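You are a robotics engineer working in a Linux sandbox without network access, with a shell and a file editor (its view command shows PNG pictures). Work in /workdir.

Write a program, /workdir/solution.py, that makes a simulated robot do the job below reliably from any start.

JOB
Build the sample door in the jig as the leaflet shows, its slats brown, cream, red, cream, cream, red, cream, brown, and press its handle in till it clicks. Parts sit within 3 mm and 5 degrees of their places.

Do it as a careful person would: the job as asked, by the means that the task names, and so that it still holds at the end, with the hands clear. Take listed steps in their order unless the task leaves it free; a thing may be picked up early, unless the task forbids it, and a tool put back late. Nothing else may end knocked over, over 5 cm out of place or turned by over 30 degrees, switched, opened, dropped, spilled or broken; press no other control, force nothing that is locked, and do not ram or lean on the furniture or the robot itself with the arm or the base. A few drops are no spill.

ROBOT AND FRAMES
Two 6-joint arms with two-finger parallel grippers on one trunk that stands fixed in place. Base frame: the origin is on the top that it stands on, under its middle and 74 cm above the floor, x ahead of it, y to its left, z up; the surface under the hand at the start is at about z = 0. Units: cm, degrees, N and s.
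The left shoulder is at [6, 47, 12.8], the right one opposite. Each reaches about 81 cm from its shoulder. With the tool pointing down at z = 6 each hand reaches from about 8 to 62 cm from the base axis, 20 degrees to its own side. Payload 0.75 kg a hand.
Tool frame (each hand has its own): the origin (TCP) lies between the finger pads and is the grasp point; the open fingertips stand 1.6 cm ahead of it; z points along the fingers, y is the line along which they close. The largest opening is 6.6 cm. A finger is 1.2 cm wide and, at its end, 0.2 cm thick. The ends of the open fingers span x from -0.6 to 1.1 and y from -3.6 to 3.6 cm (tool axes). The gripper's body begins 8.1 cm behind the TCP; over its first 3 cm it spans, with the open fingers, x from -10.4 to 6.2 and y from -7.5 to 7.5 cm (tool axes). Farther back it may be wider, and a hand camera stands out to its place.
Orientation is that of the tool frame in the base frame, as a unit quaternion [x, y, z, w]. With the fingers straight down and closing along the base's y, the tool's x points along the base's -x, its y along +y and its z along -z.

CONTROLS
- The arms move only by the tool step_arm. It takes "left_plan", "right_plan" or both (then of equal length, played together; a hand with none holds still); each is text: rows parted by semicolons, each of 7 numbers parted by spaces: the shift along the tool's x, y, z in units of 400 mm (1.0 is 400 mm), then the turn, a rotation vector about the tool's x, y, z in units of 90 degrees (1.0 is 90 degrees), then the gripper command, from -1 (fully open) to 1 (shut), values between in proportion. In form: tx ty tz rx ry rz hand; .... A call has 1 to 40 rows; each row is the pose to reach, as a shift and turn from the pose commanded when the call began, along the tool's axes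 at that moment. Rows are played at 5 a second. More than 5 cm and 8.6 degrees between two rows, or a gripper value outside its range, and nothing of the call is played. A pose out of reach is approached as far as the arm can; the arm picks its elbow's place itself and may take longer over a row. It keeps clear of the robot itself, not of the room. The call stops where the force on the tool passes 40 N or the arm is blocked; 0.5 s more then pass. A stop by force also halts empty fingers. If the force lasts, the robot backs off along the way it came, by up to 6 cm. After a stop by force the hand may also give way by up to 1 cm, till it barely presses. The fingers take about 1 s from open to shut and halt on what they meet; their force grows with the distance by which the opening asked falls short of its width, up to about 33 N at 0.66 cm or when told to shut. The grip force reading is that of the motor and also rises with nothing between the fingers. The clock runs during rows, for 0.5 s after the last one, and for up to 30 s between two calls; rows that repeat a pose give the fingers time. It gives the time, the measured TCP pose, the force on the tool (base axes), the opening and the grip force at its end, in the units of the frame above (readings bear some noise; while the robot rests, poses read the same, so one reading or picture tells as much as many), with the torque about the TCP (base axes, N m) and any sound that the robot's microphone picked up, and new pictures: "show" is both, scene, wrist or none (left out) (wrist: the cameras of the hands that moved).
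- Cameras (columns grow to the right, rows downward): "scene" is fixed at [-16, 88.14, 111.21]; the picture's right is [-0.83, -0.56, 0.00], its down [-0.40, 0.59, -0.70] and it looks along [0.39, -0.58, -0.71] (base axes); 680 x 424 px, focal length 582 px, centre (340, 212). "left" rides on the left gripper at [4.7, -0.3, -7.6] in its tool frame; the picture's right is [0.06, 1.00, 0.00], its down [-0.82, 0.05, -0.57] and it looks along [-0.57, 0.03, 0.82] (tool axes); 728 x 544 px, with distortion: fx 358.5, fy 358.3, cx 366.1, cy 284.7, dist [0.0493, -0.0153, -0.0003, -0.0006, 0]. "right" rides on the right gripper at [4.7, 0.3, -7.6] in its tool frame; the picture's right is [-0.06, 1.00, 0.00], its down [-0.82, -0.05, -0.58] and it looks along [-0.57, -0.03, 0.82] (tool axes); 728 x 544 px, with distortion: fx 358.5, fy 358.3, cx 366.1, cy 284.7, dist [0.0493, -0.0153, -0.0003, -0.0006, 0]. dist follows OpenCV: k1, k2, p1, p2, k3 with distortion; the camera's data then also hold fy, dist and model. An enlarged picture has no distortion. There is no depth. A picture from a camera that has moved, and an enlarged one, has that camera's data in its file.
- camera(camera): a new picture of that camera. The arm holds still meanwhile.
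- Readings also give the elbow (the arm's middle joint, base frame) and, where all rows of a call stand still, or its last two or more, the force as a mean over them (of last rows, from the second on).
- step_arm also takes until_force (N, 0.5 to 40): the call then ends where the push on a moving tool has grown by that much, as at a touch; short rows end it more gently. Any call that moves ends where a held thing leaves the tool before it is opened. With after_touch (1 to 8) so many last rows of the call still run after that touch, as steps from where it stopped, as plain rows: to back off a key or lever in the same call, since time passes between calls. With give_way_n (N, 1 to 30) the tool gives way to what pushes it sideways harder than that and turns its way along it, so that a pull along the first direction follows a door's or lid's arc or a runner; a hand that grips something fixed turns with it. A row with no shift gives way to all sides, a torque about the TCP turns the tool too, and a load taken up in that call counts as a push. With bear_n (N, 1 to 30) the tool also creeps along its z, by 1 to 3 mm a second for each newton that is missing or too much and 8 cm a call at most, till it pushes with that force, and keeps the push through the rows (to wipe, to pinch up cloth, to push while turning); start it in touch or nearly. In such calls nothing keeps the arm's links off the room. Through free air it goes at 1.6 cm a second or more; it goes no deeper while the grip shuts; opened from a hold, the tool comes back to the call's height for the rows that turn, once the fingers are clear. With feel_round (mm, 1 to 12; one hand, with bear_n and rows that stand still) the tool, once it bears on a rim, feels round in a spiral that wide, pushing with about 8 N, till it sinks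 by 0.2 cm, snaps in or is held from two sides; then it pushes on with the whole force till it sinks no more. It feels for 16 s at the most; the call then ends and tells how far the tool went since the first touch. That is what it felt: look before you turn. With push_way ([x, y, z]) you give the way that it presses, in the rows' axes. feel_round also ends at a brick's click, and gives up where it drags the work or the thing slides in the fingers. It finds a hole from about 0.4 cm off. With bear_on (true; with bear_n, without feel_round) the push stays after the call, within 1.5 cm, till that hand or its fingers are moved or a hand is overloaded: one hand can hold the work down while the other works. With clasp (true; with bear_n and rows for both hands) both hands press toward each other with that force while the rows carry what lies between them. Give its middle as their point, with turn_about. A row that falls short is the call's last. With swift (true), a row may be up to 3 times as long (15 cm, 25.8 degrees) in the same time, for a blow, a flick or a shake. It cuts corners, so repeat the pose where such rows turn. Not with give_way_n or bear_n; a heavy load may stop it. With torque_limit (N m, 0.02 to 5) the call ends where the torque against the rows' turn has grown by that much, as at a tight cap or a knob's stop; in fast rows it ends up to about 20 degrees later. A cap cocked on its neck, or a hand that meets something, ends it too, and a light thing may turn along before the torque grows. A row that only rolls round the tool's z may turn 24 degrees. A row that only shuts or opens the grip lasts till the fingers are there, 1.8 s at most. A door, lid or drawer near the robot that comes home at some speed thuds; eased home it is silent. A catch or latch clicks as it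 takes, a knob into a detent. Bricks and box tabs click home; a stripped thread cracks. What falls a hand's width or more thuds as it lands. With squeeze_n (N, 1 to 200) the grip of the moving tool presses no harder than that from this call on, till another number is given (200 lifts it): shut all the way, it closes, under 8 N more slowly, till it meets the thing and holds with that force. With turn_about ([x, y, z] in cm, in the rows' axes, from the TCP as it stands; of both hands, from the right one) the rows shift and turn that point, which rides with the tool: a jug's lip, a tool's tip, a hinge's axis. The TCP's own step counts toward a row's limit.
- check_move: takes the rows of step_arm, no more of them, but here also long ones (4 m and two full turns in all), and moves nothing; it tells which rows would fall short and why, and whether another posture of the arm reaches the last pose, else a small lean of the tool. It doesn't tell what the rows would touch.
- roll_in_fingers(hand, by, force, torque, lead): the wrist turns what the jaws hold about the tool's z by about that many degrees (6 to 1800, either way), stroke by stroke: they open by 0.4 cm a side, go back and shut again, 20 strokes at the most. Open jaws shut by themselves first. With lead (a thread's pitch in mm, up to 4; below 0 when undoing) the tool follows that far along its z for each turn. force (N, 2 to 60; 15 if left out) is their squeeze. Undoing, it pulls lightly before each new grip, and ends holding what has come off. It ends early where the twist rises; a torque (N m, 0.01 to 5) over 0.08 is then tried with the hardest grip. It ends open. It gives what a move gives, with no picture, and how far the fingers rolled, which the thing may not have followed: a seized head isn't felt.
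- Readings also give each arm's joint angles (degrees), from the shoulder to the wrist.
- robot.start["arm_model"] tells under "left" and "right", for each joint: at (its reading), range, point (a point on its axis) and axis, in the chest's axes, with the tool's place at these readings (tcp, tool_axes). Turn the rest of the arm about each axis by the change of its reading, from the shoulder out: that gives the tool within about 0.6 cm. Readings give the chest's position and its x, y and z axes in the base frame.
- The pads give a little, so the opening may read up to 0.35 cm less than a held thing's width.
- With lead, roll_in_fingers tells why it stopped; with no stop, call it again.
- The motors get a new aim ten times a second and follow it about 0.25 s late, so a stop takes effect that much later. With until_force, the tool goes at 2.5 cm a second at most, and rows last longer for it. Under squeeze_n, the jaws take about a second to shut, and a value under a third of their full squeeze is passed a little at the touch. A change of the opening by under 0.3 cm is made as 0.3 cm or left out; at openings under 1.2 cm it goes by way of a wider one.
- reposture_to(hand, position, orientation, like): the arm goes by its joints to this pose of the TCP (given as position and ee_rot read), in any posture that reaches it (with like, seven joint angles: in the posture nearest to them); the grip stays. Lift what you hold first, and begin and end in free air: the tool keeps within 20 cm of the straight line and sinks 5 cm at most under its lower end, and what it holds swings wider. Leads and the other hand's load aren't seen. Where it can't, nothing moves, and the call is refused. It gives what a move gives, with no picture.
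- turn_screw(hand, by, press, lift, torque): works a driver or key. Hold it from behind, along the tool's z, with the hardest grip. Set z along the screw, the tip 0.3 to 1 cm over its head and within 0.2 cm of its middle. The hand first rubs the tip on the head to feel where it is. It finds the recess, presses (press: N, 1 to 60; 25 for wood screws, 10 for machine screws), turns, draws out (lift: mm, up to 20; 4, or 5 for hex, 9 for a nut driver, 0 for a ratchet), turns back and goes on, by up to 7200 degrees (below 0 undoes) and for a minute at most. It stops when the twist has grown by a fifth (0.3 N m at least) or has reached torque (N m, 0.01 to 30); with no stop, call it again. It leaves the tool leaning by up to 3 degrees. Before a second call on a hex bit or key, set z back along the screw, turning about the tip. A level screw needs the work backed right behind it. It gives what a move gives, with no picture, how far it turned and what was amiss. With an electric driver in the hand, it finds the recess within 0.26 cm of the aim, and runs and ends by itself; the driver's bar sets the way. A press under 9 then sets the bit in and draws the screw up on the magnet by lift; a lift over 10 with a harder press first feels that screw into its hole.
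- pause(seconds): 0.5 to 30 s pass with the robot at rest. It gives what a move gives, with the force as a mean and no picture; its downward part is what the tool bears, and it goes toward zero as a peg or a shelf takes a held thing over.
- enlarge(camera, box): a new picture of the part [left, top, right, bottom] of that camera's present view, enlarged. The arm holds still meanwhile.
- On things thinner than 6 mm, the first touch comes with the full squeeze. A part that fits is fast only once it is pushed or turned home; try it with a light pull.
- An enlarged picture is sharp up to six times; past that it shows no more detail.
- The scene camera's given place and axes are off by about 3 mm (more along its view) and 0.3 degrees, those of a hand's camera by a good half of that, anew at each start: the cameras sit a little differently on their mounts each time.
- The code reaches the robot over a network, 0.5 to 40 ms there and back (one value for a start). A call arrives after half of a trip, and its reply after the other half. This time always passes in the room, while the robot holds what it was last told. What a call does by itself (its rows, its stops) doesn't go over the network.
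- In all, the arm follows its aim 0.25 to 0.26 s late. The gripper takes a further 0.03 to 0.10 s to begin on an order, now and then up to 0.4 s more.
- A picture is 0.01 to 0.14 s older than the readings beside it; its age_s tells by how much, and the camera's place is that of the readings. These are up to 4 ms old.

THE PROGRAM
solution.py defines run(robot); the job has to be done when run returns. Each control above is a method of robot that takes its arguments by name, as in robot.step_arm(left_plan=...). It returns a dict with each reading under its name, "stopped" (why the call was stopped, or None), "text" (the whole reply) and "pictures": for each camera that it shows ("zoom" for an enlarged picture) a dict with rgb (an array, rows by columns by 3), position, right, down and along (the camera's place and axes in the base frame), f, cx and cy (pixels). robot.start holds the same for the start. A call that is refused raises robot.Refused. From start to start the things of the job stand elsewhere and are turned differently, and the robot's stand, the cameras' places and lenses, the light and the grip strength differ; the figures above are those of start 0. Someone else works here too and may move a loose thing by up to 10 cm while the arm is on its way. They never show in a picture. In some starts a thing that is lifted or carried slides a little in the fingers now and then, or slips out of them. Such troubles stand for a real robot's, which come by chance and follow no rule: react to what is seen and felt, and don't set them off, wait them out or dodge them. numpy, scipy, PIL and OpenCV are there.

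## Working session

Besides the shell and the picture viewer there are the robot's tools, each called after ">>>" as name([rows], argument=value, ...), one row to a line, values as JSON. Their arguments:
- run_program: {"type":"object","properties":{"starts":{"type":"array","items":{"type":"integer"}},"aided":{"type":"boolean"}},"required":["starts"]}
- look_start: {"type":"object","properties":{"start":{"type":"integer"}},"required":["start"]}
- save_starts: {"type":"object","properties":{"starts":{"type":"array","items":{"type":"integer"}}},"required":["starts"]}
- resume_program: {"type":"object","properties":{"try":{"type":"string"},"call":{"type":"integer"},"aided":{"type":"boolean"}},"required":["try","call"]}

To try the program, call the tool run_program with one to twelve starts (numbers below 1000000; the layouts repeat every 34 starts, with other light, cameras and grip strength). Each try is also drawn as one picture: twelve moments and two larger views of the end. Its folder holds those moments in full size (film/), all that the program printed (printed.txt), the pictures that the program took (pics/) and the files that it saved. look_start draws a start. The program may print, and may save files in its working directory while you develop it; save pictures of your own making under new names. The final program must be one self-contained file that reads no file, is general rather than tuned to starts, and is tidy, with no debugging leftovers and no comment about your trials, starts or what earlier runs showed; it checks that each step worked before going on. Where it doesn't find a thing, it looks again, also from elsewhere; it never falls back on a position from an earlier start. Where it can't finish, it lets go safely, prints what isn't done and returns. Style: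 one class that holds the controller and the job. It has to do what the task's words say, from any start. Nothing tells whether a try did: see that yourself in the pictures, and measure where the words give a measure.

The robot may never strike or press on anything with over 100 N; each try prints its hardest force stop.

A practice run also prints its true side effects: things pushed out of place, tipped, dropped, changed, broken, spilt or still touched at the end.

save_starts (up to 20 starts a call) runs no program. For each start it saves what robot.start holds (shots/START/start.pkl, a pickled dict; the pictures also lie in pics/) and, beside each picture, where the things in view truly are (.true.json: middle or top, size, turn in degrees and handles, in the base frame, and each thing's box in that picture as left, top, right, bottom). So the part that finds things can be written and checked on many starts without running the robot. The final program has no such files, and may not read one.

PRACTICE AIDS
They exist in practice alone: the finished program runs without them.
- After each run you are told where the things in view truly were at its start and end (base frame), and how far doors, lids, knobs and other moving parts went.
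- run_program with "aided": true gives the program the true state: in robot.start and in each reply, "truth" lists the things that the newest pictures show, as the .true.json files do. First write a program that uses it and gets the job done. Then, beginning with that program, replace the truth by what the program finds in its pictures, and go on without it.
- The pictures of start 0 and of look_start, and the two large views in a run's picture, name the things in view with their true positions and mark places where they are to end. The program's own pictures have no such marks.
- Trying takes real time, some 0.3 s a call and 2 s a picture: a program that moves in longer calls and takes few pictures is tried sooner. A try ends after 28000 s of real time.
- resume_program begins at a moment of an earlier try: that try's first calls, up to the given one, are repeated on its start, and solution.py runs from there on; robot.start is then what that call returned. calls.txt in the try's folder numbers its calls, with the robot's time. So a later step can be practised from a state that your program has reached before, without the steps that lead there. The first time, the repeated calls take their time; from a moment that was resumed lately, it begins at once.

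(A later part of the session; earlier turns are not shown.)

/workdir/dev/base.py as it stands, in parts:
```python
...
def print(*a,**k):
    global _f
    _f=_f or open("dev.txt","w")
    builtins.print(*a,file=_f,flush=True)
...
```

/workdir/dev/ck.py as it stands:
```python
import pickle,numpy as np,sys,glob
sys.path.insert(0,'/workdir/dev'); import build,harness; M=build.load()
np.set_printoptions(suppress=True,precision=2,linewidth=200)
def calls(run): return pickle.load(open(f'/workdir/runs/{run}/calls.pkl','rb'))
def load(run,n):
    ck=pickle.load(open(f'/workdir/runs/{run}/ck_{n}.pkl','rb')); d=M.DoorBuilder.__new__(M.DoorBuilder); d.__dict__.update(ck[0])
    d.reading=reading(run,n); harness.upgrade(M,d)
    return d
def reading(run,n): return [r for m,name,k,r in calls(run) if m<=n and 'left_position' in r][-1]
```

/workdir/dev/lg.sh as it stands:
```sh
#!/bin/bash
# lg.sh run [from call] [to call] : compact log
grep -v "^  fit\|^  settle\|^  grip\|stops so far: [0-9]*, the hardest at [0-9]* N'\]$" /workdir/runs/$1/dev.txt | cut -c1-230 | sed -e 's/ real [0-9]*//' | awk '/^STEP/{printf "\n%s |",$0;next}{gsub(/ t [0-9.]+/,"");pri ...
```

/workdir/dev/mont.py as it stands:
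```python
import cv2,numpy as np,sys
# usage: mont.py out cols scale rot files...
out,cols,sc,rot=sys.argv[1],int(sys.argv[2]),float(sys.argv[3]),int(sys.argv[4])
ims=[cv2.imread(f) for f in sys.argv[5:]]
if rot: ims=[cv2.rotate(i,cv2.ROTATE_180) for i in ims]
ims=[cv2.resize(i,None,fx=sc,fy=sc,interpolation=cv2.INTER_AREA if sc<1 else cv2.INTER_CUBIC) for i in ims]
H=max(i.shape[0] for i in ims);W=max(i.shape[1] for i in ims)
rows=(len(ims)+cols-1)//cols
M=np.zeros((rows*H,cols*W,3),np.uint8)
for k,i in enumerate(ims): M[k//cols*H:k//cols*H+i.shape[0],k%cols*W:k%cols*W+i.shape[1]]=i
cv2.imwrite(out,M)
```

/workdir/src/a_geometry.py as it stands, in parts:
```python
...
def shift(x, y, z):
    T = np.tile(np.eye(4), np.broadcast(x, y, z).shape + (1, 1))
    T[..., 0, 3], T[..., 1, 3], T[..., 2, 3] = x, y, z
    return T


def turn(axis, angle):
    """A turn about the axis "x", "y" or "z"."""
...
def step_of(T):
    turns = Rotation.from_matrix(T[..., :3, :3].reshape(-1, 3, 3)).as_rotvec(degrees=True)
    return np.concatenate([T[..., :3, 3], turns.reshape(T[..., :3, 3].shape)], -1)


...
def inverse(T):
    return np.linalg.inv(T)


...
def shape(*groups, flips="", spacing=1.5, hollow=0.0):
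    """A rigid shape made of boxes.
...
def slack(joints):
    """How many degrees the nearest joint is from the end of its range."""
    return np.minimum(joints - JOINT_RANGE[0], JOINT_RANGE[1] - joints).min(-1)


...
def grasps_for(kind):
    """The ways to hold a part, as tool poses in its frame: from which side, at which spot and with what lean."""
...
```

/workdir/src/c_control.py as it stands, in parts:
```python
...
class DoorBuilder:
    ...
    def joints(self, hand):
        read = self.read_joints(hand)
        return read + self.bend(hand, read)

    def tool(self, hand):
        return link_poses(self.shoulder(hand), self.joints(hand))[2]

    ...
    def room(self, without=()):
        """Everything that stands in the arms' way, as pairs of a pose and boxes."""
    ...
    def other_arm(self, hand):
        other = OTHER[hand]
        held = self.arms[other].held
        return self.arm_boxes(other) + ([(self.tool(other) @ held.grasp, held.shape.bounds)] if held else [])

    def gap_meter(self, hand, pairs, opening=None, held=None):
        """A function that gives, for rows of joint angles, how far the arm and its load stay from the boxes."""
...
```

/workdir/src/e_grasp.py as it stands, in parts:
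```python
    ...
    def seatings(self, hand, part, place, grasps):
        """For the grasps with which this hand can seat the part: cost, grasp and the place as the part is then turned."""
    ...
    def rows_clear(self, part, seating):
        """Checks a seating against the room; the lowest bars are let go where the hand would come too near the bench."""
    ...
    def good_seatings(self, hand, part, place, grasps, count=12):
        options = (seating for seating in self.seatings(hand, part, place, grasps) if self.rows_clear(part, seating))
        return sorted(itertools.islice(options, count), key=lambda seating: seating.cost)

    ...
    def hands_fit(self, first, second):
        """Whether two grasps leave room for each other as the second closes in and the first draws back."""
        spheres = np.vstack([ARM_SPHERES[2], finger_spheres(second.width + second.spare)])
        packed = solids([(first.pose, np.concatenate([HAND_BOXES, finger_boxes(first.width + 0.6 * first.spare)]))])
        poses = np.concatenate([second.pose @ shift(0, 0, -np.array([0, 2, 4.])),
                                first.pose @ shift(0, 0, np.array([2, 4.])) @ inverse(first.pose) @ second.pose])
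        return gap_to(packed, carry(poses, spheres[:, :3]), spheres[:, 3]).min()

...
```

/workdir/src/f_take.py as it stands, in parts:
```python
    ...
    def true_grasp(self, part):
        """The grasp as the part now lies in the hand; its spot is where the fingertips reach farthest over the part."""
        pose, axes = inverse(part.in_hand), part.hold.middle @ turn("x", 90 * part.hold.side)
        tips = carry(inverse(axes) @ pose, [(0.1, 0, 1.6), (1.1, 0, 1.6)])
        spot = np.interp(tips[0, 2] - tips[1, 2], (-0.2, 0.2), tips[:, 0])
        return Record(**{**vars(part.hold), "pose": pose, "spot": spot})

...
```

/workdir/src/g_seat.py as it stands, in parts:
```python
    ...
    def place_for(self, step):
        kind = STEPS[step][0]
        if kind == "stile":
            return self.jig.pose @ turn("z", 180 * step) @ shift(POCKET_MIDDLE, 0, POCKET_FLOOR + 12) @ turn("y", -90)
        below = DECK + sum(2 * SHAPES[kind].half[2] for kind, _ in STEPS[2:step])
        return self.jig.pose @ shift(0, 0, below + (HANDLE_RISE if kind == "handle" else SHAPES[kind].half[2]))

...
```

```bash
cd /workdir; python dev/mont.py /tmp/m.jpg 2 0.55 0 runs/020_start35/fits/0{35,36,42,50,51,53,54,63}.jpg; cat > /tmp/a.py <<'E'
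import sys; sys.path.insert(0,'/workdir/dev')
from ck import *
for n in (80,98,166,183,200,232):
    d=load('020_start35',n); p=d.arms['right'].held; h=p.hold
    print(n,h.side,h.spot,h.lean,h.width,'off',M.step_of(p.in_hand@h.pose))
for n,name,k,r in calls('020_start35'):
    if 96<=n<=135 and 'right_position' in r: print(n,name,np.array(r['right_joint angles'])[[0,1,3,4,5,6]],r['right_grip_width'],r['right_force'],r['stopped'])
E
python /tmp/a.py
```

```text
80 3 0 12 3.2 off [ 0.    0.   -0.09  0.   -0.11 -0.  ]
98 3 0 12 3.2 off [-0.1   0.   -0.04  0.    0.03  0.  ]
166 3 0 12 3.2 off [  0.6    0.24  -0.45   4.58 -22.41  14.28]
183 3 0 12 3.2 off [-0.09 -0.   -0.17  0.   -0.26  0.  ]
200 3 -2 0 3.2 off [ 0.    0.    0.14  0.   -0.2   0.  ]
232 3 -2 0 3.2 off [-0.55  0.13  0.55 -0.41 32.97  0.18]
96 step_arm [ 21.1  16.9 110.8  -6.5  42.1  17. ] 3.13 [-0.7, -0.3, 4.7] None
97 step_arm [ 21.1  16.9 110.8  -6.5  42.1  17. ] 3.13 [-0.3, 0.5, 4.4] None
98 step_arm [ 21.1  10.6 104.6  -5.3  55.   15.4] 3.13 [-0.3, 0.5, -2.6] None
100 step_arm [ 21.   10.5 104.5  -5.3  55.1  15.4] 3.13 [0.4, 0.3, -2.8] None
101 step_arm [ 21.   10.4 104.4  -5.3  55.1  15.4] 3.13 [0.5, 0.7, -1.5] None
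102 step_arm [ 21.   10.4 104.4  -5.3  55.1  15.4] 3.13 [0.6, -0.2, -2.2] None
103 step_arm [ 63.9  26.3  77.7 -71.   71.5 -64.6] 3.13 [0.4, -0.7, -0.7] None
104 step_arm [ 73.2  32.5  79.5 -87.2  71.  -69. ] 3.13 [-0.3, -2.1, 0.4] None
105 step_arm [ 73.3  32.6  79.6 -87.4  70.9 -69. ] 3.13 [0.0, 0.9, 0.5] None
106 step_arm [ 72.   32.6  79.7 -86.9  70.9 -65.7] 3.18 [-0.7, -5.5, -3.3] None
109 step_arm [ 72.9  32.8  81.  -87.1  75.1 -65.7] 3.18 [0.4, -6.9, 0.9] None
110 step_arm [ 73.5  32.8  81.9 -88.   74.7 -65.1] 3.23 [-0.1, -6.6, 1.3] None
111 step_arm [ 73.6  32.9  81.7 -88.   74.6 -64.6] 3.23 [-0.5, -11.0, -0.4] None
112 step_arm [ 73.6  33.   81.6 -88.   74.6 -64.2] 3.23 [-1.3, -10.5, -2.5] None
113 step_arm [ 73.6  33.   81.6 -88.   74.4 -63.8] 3.23 [0.9, -6.5, -3.3] None
114 step_arm [ 73.7  33.   81.6 -88.   74.4 -63.7] 3.23 [1.3, -6.5, -6.2] None
117 step_arm [ 73.3  32.6  80.6 -84.9  70.8 -70.3] 3.33 [-6.2, -11.7, 5.7] None
120 step_arm [ 73.   31.3  78.2 -81.8  71.7 -72.6] 3.3 [-0.3, -7.3, -9.4] None
123 step_arm [ 74.2  34.8  80.  -91.7  78.3 -68.4] 3.38 [0.5, -7.5, 3.7] None
124 step_arm [ 74.4  35.3  80.5 -91.7  78.2 -67.6] 3.38 [-0.6, -6.1, 3.2] None
125 step_arm [ 74.5  35.3  80.7 -91.6  77.8 -67. ] 3.38 [1.0, -7.5, 2.9] None
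126 step_arm [ 74.6  35.4  80.7 -91.4  77.6 -66.3] 3.38 [0.5, -5.3, -0.7] None
127 step_arm [ 74.6  35.3  80.7 -91.4  77.6 -66. ] 3.38 [0.7, -6.7, -2.8] None
128 step_arm [ 74.6  35.3  80.6 -91.4  77.6 -65.9] 3.38 [0.6, -7.3, -2.9] None
131 step_arm [ 73.8  35.9  83.7 -96.5  75.6 -64.7] 3.43 [-6.3, -11.4, 9.6] None
134 step_arm [ 73.8  34.8  82.  -93.9  75.2 -66.5] 3.45 [-0.6, -7.1, -10.1] None
```

View /tmp/m.jpg

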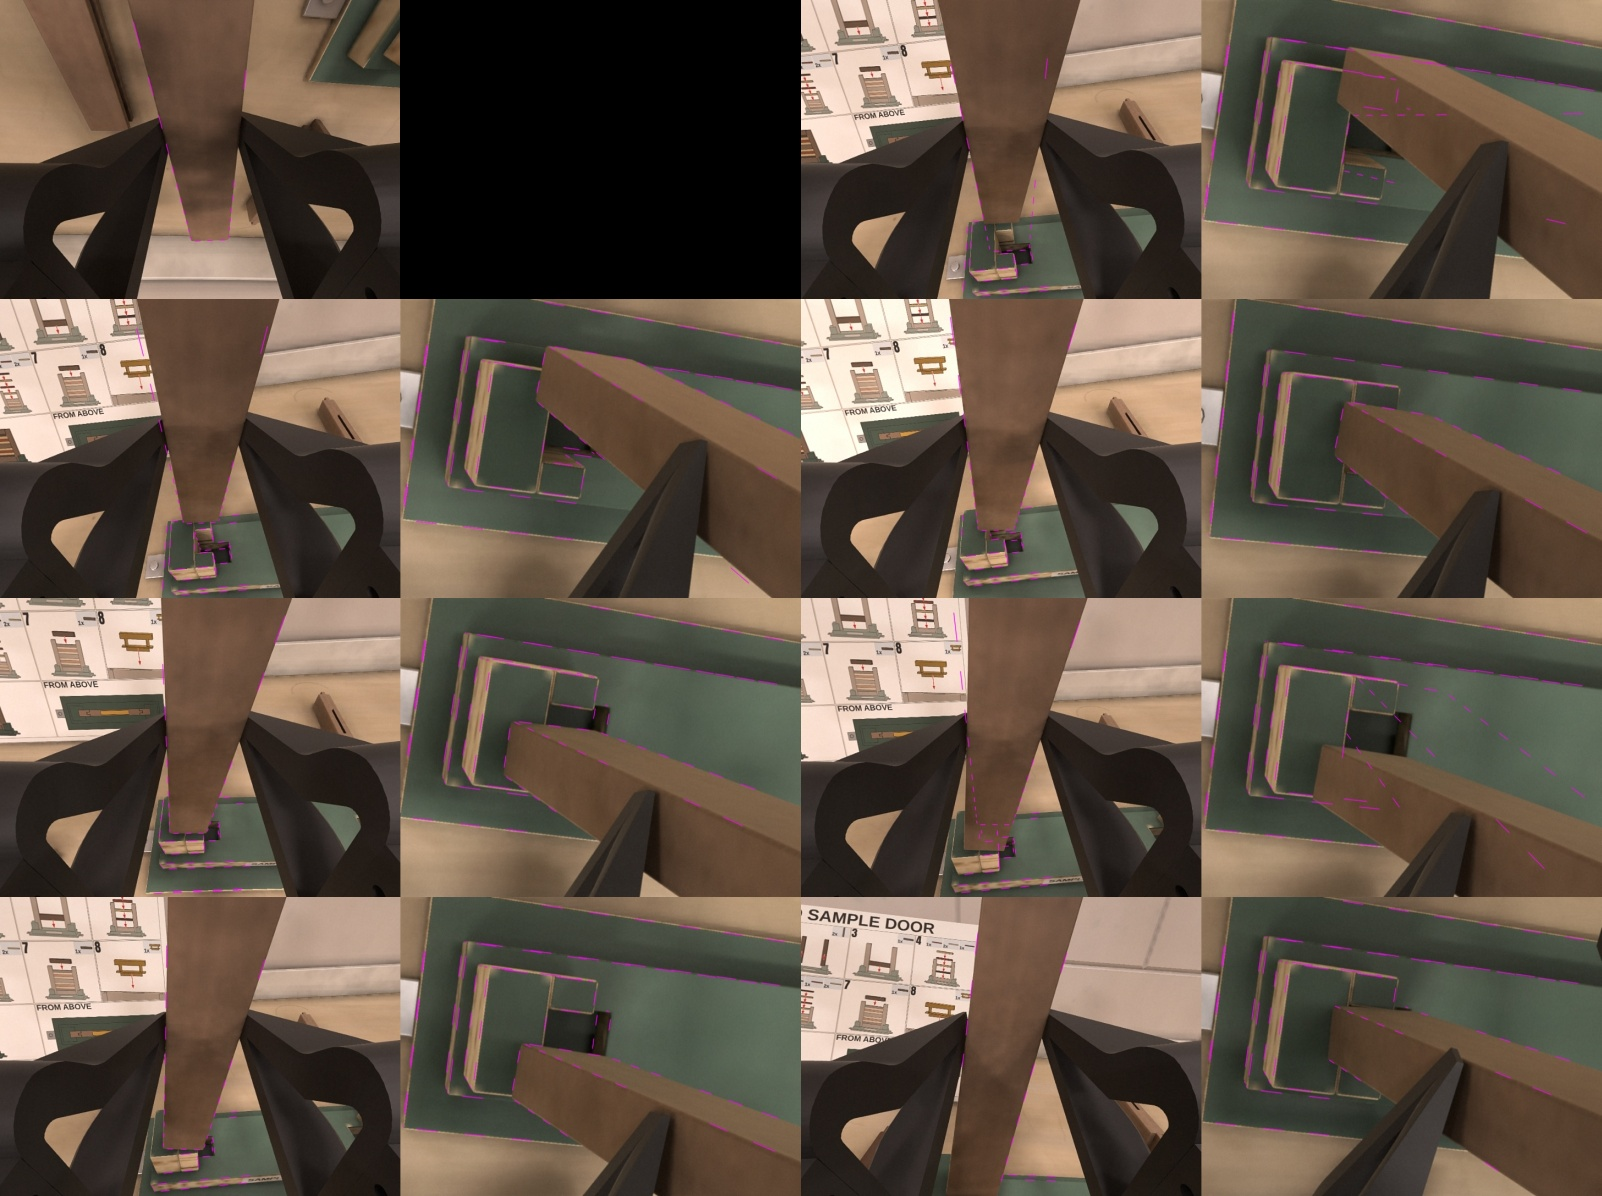

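```bash
cd /workdir; grep -a -A1 -E "^STEP 0 right call (80|183)" runs/020_start35/dev.txt | cut -c1-150;  grep -a -A1 -E "^STEP 0 (right|left) call (68|54|55)" runs/020_start3[468]/dev.txt | cut -c1-150; dev/lg.sh 020_start38 | head -8 | cut -c1-150; cat > /tmp/a.py <<'E'
import sys; sys.path.insert(0,'/workdir/dev')
from ck import *
d=load('020_start35',80); p=d.arms['right'].held; place=d.place_for(0)
base=p.in_hand
for piv in (-4,-2,-1,0,1,2,4):
    pads=M.shift(.6,0,.8); p.in_hand=pads@M.turn('y',piv)@M.inverse(pads)@base
    g=d.true_grasp(p); s=d.seatings('right',p,place,[g])
    print(piv,len(s),[ (round(M.slack(x.joints).min(),1),d.rows_clear(p,x)) for x in s],[round((M.inverse(d.jig.pose)@place@f@g.pose)[2,2],2) for f in p.shape.flips])
print(len(d.good_seatings('left',p,place,M.grasps_for('stile'),40)))
for s in d.good_seatings('left',p,place,M.grasps_for('stile'),40): print(s.grasp.side,s.grasp.spot,s.grasp.lean,round(s.cost,1),round(float(d.hands_fit(p.hold,s.grasp)),1),end=' | ')
E
python /tmp/a.py
```

```text
STEP 0 right call 80 t 143.9
  fit 31 call 81 21:1.00 | [ 0.04  0.12 -0.14  0.12  0.22 -0.36] [0. 0. 0. 0. 0. 0.] 0.0s
--
STEP 0 right call 183 t 287.1
  fit 96 call 184 22:1.00 | [-0.08  0.12 -0.12  0.34  0.28 -0.13] [0. 0. 0. 0. 0. 0.] 0.0s
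runs/020_start34/dev.txt:STEP 0 right call 54 t 88.9
runs/020_start34/dev.txt-  fit 23 call 55 63:0.97 | [ 0.01  0.01 -0.14 -0.45  1.54 -0.13] [0. 0. 0. 0. 0. 0.] 0.1s
--
runs/020_start36/dev.txt:STEP 0 left call 55 t 89.1
runs/020_start36/dev.txt-  fit 24 call 56 24:1.00 | [ 0.12 -0.04  0.1   0.75 -1.86  0.18] [0. 0. 0. 0. 0. 0.] 0.0s
--
runs/020_start38/dev.txt:STEP 0 right call 68 t 108.6
runs/020_start38/dev.txt-  fit 28 call 69 53:0.92 | [ 0.16  0.02  0.08 -0.77  1.19 -0.81] [0. 0. 0. 0. 0. 0.] 0.0s
 SURVEY 87.9 [40.81 -0.06] offset [-0.15 -0.05] worst 0.4 minrank 0.97  ['leaflet', 'stand'];
STEP 0 None call 52 t 87.9 | pick ['handle'] call 52;
STEP 0 right call 68 t 108.6 | put_down ['right'] call 69;
STEP 0 None call 75 t 122.0 | inspect ['stile'] call 75;
STEP 0 None call 78 t 130.4 | inspect ['stile'] call 78;
STEP 0 None call 80 t 134.3 | pick ['stile'] call 80;
STEP 0 right call 88 t 146.8 | watch ['stile'] call 89;
STEP 1 None call 106 t 171.6 | confirm [] call 106;   heights [-0. -0.];
-4 1 [(np.float64(28.0), False)] [np.float64(-0.14), np.float64(0.14)]
-2 1 [(np.float64(28.8), False)] [np.float64(-0.17), np.float64(0.17)]
-1 1 [(np.float64(29.1), False)] [np.float64(-0.19), np.float64(0.19)]
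0 1 [(np.float64(29.5), np.True_)] [np.float64(-0.21), np.float64(0.21)]
1 1 [(np.float64(29.8), np.True_)] [np.float64(-0.22), np.float64(0.22)]
2 1 [(np.float64(30.2), np.True_)] [np.float64(-0.24), np.float64(0.24)]
4 1 [(np.float64(30.8), np.True_)] [np.float64(-0.27), np.float64(0.27)]
40
2 -2 0 0.9 -1.0 | 2 2 0 0.9 -1.0 | 2 2 -12 1.0 -1.0 | 2 -2 12 1.0 -1.0 | 3 -2 0 1.1 -4.6 | 1 2 0 1.1 0.4 | 3 -2 12 1.2 -4.6 | 1 2 -12 1.2 0.7 | 2 0 12 1.3 -1.0 | 2 0 -12 1.3 -1.0 | 2 -2 25 1.4 -1.3 | 2 2 -25 1.4 -1.3 | 2 -2 25 1.4 -1.3 | 2 2 -25 1.4 -1.2 | 3 0 12 1.5 -4.6 | 1 0 -12 1.5 -0.2 | 3 -2 25 1.5 -4.6 | 1 2 -25 1.5 0.6 | 2 -2 35 1.5 -1.3 | 2 2 -35 1.5 -1.3 | 3 -2 25 1.6 -4.6 | 1 2 -25 1.6 0.3 | 3 -2 35 1.6 -2.8 | 1 2 -35 1.6 0.3 | 2 0 0 1.6 -1.0 | 2 0 0 1.6 -1.0 | 2 0 -12 1.7 -1.0 | 2 0 12 1.7 -1.0 | 2 -2 45 1.7 -1.3 | 2 2 -45 1.7 -1.3 | 2 -4 25 1.8 -1.3 | 2 4 -25 1.8 -1.3 | 2 0 25 1.8 -1.0 | 2 0 -25 1.8 -1.0 | 2 -2 35 1.8 -1.3 | 2 2 -35 1.8 -1.3 | 3 0 0 1.8 -4.6 | 1 0 0 1.8 -0.2 | 3 -2 45 1.9 -2.8 | 1 2 -45 1.9 0.1 | 
```

```bash
cd /workdir; awk '/^STEP 7 right call 332/,/^watch/' runs/020_start37/dev.txt | cut -c1-170 | head -24; awk '/call 115 /,/^watch/' runs/020_start39/dev.txt | cut -c1-170 | head -12;  awk '/call 173 /,/^STEP 4/' runs/020_start34/dev.txt | cut -c1-170 | head -8; cat > /tmp/a.py <<'E'
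import sys; sys.path.insert(0,'/workdir/dev')
from ck import *
for run,a,b in (('020_start37',336,350),('020_start39',119,133)):
  for n,name,k,r in calls(run):
    if a<=n<=b and 'right_position' in r: print(n,[x[0] for x in k],np.array(r['left_joint angles'])[[0,1,3,4,5,6]],r['left_grip_width'],r['left_force'],r['right_grip_width'],r['right_force'])
E
python /tmp/a.py; grep -ah "settle . False" runs/020_start3[4678]/dev.txt | head -20;  grep -ah "settle . True" runs/020_*/dev.txt | wc -l
```

```text
  fit 38 call 115 27:1.00 4:1.00 0:0.00 | [-0.01 -0.    0.1   0.   -0.03  0.09] [ 0.03  0.07  0.06 -0.02  0.01  0.01] [0. 0. 0. 0. 0. 0.] 0.0s
  heights [0.1 0.1]
STEP 2 None call 115 t 187.9
pick ['rail'] call 115 t 187.9 real 146
  fit 39 call 117 44:0.98 | [ 0.    0.07 -0.04 -0.03 -0.02  0.  ] [ 0.12  0.2  -0.   -0.01  0.   -0.23] 0.0s
  settle l True n=0 0.12 0.27
  fit 40 call 119 43:0.98 | [ 0.02 -0.    0.02  0.15 -0.02 -0.04] [-0.01  0.01  0.   -0.06 -0.03 -0.07] 0.0s
  settle l False n=3 0.71 0.74
  settle l False n=3 0.56 0.50
PRINT Part 3: the left hand doesn't get to the rail.
STEP 2 None call 128 t 206.0
inspect ['rail'] call 128 t 206.0 real 159
STEP 3 left call 173 t 275.1
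  fit 52 call 174 13:1.00 | [ 0.15  0.09 -0.01  0.28 -2.   -0.16] [0. 0. 0. 0. 0. 0.] 0.0s
hand_over ['left'] call 174 t 275.1 real 232
  fit 53 call 176 13:1.00 | [ 0.    0.    0.02 -0.02 -0.85  0.05] [0. 0. 0. 0. 0. 0.] 0.0s
PRINT Part 4: no free way for the right arm.
  grip l 0.0 -> 1.19 F 33.2 n=2
STEP 3 left call 178 t 281.6
  fit 54 call 179 13:1.00 | [ 0.    0.    0.   -0.02 -0.15  0.01] [0. 0. 0. 0. 0. 0.] 0.0s
336 ['l'] [ 64.7  30.2  82.6  15.   47.1 -42.1] 4.19 [-0.1, 8.3, 11.5] 6.43 [-0.2, -5.2, -11.0]
337 ['l'] [ 64.8  30.4  82.6  14.5  47.2 -40.5] 4.19 [1.2, 6.8, 17.5] 6.34 [-0.3, -6.5, -16.1]
338 ['l'] [ 64.9  30.4  82.9  14.1  47.2 -40.2] 4.19 [2.4, 4.9, 22.7] 6.27 [-1.9, -5.4, -19.4]
339 ['l'] [ 64.9  30.4  83.1  14.1  47.1 -40.2] 4.19 [4.0, 3.7, 23.7] 6.27 [-1.5, -6.2, -21.4]
341 ['l'] [ 64.8  32.2  81.7  14.9  45.  -41.9] 4.19 [1.0, 18.6, 28.5] 6.18 [-2.9, -14.3, -24.9]
342 ['l'] [ 64.8  32.2  81.5  14.3  45.3 -41.4] 4.19 [2.2, 13.1, 26.0] 6.18 [-1.1, -12.7, -23.9]
343 ['l'] [ 64.8  32.2  81.7  14.5  45.4 -41.2] 4.19 [3.3, 9.9, 26.9] 6.18 [-1.6, -10.2, -24.6]
344 ['l'] [ 64.8  32.2  81.7  14.5  45.5 -41.1] 4.19 [4.3, 8.9, 28.6] 6.18 [-3.5, -11.2, -25.1]
345 ['l'] [ 64.8  32.2  81.7  14.5  45.5 -41.1] 4.19 [3.4, 9.2, 27.1] 6.18 [-2.3, -10.7, -23.8]
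346 ['l'] [ 64.8  32.2  81.7  14.5  45.5 -41.1] 4.19 [4.5, 9.2, 26.0] 6.21 [-2.4, -10.2, -23.7]
347 ['l'] [ 64.8  32.2  81.8  14.8  45.3 -41.3] 4.19 [3.6, 8.7, 25.7] 6.21 [-2.2, -10.9, -23.5]
348 ['l'] [ 64.8  25.7  86.5  13.   51.3 -42.5] 4.19 [1.3, -3.4, -1.2] 6.59 [-0.2, -1.4, -1.6]
349 ['r'] [ 64.8  25.7  86.6  13.   51.4 -42.5] 4.19 [1.6, -2.2, -0.9] 6.59 [0.3, 0.3, 0.8]
350 ['r'] [ 64.8  25.5  86.7  13.   51.4 -42.5] 4.19 [0.7, -1.9, -0.7] 6.59 [-0.2, -0.5, -1.4]
120 ['l'] [ 63.7  27.4  88.4   0.4  61.  -27.8] 4.2 [0.6, 0.1, 10.8] 6.58 [-0.8, -0.2, -10.7]
121 ['l'] [ 63.7  27.4  89.1   0.6  59.9 -27.6] 4.2 [0.7, -1.4, 17.3] 6.6 [-0.2, -0.3, -14.5]
122 ['l'] [ 63.9  27.5  89.3   0.6  60.3 -27.4] 4.2 [-0.2, -2.2, 18.5] 6.6 [-0.3, 1.7, -15.7]
123 ['l'] [ 63.9  27.5  89.3   0.6  61.  -27.6] 4.2 [-0.6, -2.0, 19.0] 6.6 [-0.3, 2.6, -17.5]
124 ['l'] [ 63.9  27.7  89.    0.1  61.3 -27.7] 4.2 [-1.4, 1.4, 18.1] 6.6 [-0.3, 0.3, -16.7]
125 ['l'] [ 63.8  27.7  89.4   0.4  60.2 -27.9] 4.2 [1.6, -4.3, 21.6] 6.6 [0.4, 2.4, -18.0]
126 ['l'] [ 63.9  27.7  89.2   0.4  61.1 -27.8] 4.2 [-1.9, -1.5, 19.0] 6.6 [-0.4, 5.4, -17.0]
127 ['l'] [ 63.7  24.9  85.6   0.   71.9 -27.9] 4.2 [-1.0, -0.7, -2.1] 6.6 [-0.1, 0.8, -1.9]
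128 ['r'] [ 63.7  24.9  85.6   0.   72.  -27.9] 4.2 [-0.2, -1.7, -1.9] 6.6 [0.4, 2.9, -1.2]
129 ['l'] [  0.3 -25.  104.4   0.3  99.2  -0.2] 4.2 [0.6, -0.3, -1.9] 6.6 [0.2, 2.1, -1.2]
130 ['r'] [  0.2 -25.3 104.4   0.3  99.1  -0.1] 4.2 [0.4, -0.1, 0.0] 6.6 [-0.7, 0.5, -1.1]
132 ['r'] [  0.2 -25.4 104.3   0.3  99.   -0.1] 4.2 [0.3, -0.2, -0.3] 6.6 [-1.2, -2.9, -0.3]
  settle r False n=3 0.57 0.31
  settle l False n=3 1.33 1.93
  settle l False n=3 3.01 3.03
  settle l False n=3 2.92 3.10
429
```

```bash
cd /workdir; cat > dev/forces.py <<'E'
"""forces.py NNN [limit]: calls with a large force, with the step they belong to"""
import sys,re; sys.path.insert(0,'/workdir/dev')
from ck import *
limit=float(sys.argv[2]) if len(sys.argv)>2 else 12
for path in sorted(glob.glob(f'/workdir/runs/{sys.argv[1]}*')):
    run=path.split('/')[-1]; steps=[(int(m[3]),m[1]+m[2]) for l in open(path+'/dev.txt',errors='ignore') if (m:=re.match(r"(\w+) (\[.*\]) call (\d+)",l))]
    out={}
    for n,name,k,r in calls(run):
        if 'left_force' not in r: continue
        F=[np.linalg.norm(r[h+'_force']) for h in M.HANDS]
        if max(F)>limit:
            s=[x for x in steps if x[0]<n][-1:] or [(0,'survey')]; key=s[0][1].replace("'",'')+str(s[0][0])
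            if key not in out or max(F)>max(out[key][1:]): out[key]=(n,*F)
    print(run[4:],' '.join(f'{k}@{n}:{a:.0f}/{b:.0f}' for k,(n,a,b) in out.items()))
E
python dev/forces.py 020 13; cat > /tmp/a.py <<'E'
import sys; sys.path.insert(0,'/workdir/dev')
from ck import *
for run,ck,ns in (('020_start37',332,(333,335,336,341,348)),('020_start39',115,(116,118,120,127))):
  d=load(run,ck)
  for n in ns:
    d.reading=reading(run,n); print(run,n,d.gap_meter('left',d.other_arm('left'))(d.joints('left')),d.gap_meter('right',d.other_arm('right'))(d.joints('right')),d.tool('left')[:3,3],d.tool('right')[:3,3])
d=load('020_start35',98)
for n in (105,106,114):
    d.reading=reading('020_start35',n); print(n,d.gap_meter('left',d.other_arm('left'))(d.joints('left')))
E
python /tmp/a.py
```

```text
start34 press[handle]626@640:1/18
start35 watch[stile]99@131:9/16 put_down[right]184@187:1/25 press[handle]812@823:1/15
start36 pick[slat]247@253:17/2 press[handle]701@717:1/16
start37 watch[stile]88@98:1/17 pick[rail]332@341:34/29 press[handle]680@692:1/23
start38 pick[handle]52@65:1/13 press[handle]688@702:0/19
start39 pick[rail]115@125:22/18
020_start37 333 [6.] [6.] [24.92 -0.77 29.75] [26.83 -9.99 14.22]
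020_start37 335 [1.72] [1.97] [25.24 -1.25 10.88] [ 26.83 -10.01  14.24]
020_start37 336 [-0.53] [-0.25] [25.89 -5.41  6.44] [ 27.13 -10.73  13.8 ]
020_start37 341 [-0.41] [-0.23] [26.33 -6.18  5.31] [ 27.21 -11.56  12.72]
020_start37 348 [-0.17] [0.02] [24.66 -2.72  7.7 ] [ 26.68 -10.25  13.81]
020_start39 116 [3.07] [3.13] [26.35  5.62 11.42] [31.54 -9.17 11.25]
020_start39 118 [-0.13] [0.23] [26.42  5.81  4.87] [31.54 -9.19 11.28]
020_start39 120 [-0.78] [-0.48] [26.7   5.29  3.51] [31.65 -9.55 11.02]
020_start39 127 [1.85] [1.97] [25.95  7.11  6.84] [31.42 -9.41 10.83]
105 [6.]
106 [-0.34]
114 [-0.77]
```

```bash
cd /workdir; cat > /tmp/a.py <<'E'
import sys; sys.path.insert(0,'/workdir/dev')
from ck import *
for run,ck,h,ns in (('020_start35',183,'right',range(185,190)),('020_start36',247,'left',range(250,258)),('020_start37',88,'right',range(94,102))):
  d=load(run,max(int(f.split('ck_')[1][:-4]) for f in glob.glob(f'/workdir/runs/{run}/ck_*.pkl') if int(f.split('ck_')[1][:-4])<=ck))
  for n in ns:
    r=d.reading=reading(run,n); print(run,n,r[h+'_force'],r[h+'_grip_width'],d.tool(h)[:3,3],d.tool(h)[:3,2],'other',d.gap_meter(h,d.other_arm(h))(d.joints(h)),'room',d.gap_meter(h,d.room()[1:])(d.joints(h)))
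E
python /tmp/a.py; grep -a -A6 "^put_down .'right'. call 184" runs/020_start35/dev.txt | cut -c1-200; grep -a -A8 "^pick .'slat'. call 247" runs/020_start36/dev.txt | cut -c1-200
```

```text
020_start35 185 [-2.1, 0.2, -0.3] 3.11 [ 41.62 -42.1    8.58] [-0.11  0.18 -0.98] other [6.] room [6.]
020_start35 186 [-2.1, 0.2, -0.3] 3.11 [ 41.62 -42.1    8.58] [-0.11  0.18 -0.98] other [6.] room [6.]
020_start35 187 [-8.1, -2.4, 23.9] 3.13 [ 41.59 -42.11   2.76] [-0.1   0.18 -0.98] other [6.] room [6.]
020_start35 188 [-7.8, -2.8, 14.3] 4.67 [ 41.39 -42.18   1.83] [-0.11  0.18 -0.98] other [6.] room [6.]
020_start35 189 [0.6, 0.5, -1.6] 4.83 [ 42.32 -43.46   8.57] [-0.12  0.18 -0.98] other [6.] room [6.]
020_start36 250 [-0.1, -0.4, 1.2] 3.57 [33.57 30.31  4.38] [ 0.  0. -1.] other [6.] room [1.73]
020_start36 251 [-0.1, -0.4, 1.2] 3.57 [33.57 30.31  4.38] [ 0.  0. -1.] other [6.] room [1.73]
020_start36 252 [-2.0, 1.4, 9.9] 3.53 [33.63 30.32  1.83] [ 0.    0.01 -1.  ] other [6.] room [1.04]
020_start36 253 [-4.4, 2.0, 16.2] 1.19 [33.46 30.28  1.84] [ 0.  0. -1.] other [6.] room [-0.18]
020_start36 254 [-4.8, 1.6, 15.3] 1.19 [33.46 30.28  1.84] [ 0.  0. -1.] other [6.] room [-0.18]
020_start36 255 [-0.1, 0.1, -1.5] 1.19 [33.67 30.18  8.72] [ 0.01  0.   -1.  ] other [6.] room [5.55]
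020_start36 256 [-0.1, 0.1, -1.5] 1.19 [33.67 30.18  8.72] [ 0.01  0.   -1.  ] other [6.] room [5.55]
020_start36 257 [0.7, 0.1, 0.3] 1.19 [15.59 21.43 14.66] [-0.83 -0.42 -0.37] other [6.] room [6.]
020_start37 94 [-0.2, 0.6, -3.1] 3.14 [ 36.66 -19.21  18.25] [ 0.99 -0.02 -0.17] other [6.] room [6.]
020_start37 95 [1.0, 1.5, -2.6] 3.14 [ 36.68 -19.02  18.44] [ 0.99 -0.02 -0.16] other [6.] room [6.]
020_start37 96 [1.0, 1.5, -2.6] 3.14 [ 36.68 -19.02  18.44] [ 0.99 -0.02 -0.16] other [6.] room [6.]
020_start37 97 [1.0, 1.5, -2.6] 3.14 [ 36.68 -19.02  18.44] [ 0.99 -0.02 -0.16] other [6.] room [6.]
020_start37 98 [0.5, 0.4, 16.9] 3.14 [ 35.36 -18.32  17.21] [ 1.   -0.01  0.03] other [6.] room [6.]
020_start37 99 [0.5, 0.4, 16.9] 3.14 [ 35.36 -18.32  17.21] [ 1.   -0.01  0.03] other [6.] room [6.]
020_start37 100 [0.5, 0.4, 16.9] 3.14 [ 35.36 -18.32  17.21] [ 1.   -0.01  0.03] other [6.] room [6.]
020_start37 101 [-0.6, -0.7, -2.7] 3.14 [ 35.4  -18.17  20.69] [ 1.   -0.    0.03] other [6.] room [6.]
put_down ['right'] call 184 t 287.1 real 241
  fit 97 call 186 21:0.95 | [ 0.08  0.01 -0.03 -0.13 -0.12  0.03] [0. 0. 0. 0. 0. 0.] 0.0s
  grip r 4.8 -> 4.67 F 0.0 n=1
STEP 0 None call 189 t 296.6
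pick ['stile'] call 189 t 296.6 real 248
  fit 98 call 192 27:0.67 | [-0.08 -0.04  0.18  0.12 -0.07 -0.07] [ 0.02  0.23  0.   -0.03 -0.03 -0.44] 0.0s
  fit 99 call 192 27:1.00 | [-0.06 -0.04  0.18  0.03 -0.04 -0.05] [-0.05  0.22  1.1   4.92  1.39  0.1 ] 0.0s
pick ['slat'] call 247 t 386.0 real 336
  fit 74 call 249 26:1.00 | [ 0.01 -0.03  0.02  0.03  0.14  0.11] [-0.01  0.13  0.    0.   -0.09  0.12] 0.0s
  settle l True n=0 0.10 0.29
  fit 75 call 251 16:1.00 | [ 0.01  0.04 -0.08  0.01 -0.01 -0.01] [ 0.02 -0.01 -0.   -0.    0.    0.08] 0.0s
  settle l True n=0 0.12 0.51
  settle l True n=0 0.12 0.51
  grip l 0.0 -> 1.19 F 33.2 n=2
STEP 5 left call 255 t 396.2
  fit 76 call 256 13:1.00 | [ 0.06 -0.11 -0.01 -0.42 -2.01 -0.4 ] [0. 0. 0. 0. 0. 0.] 0.0s
```

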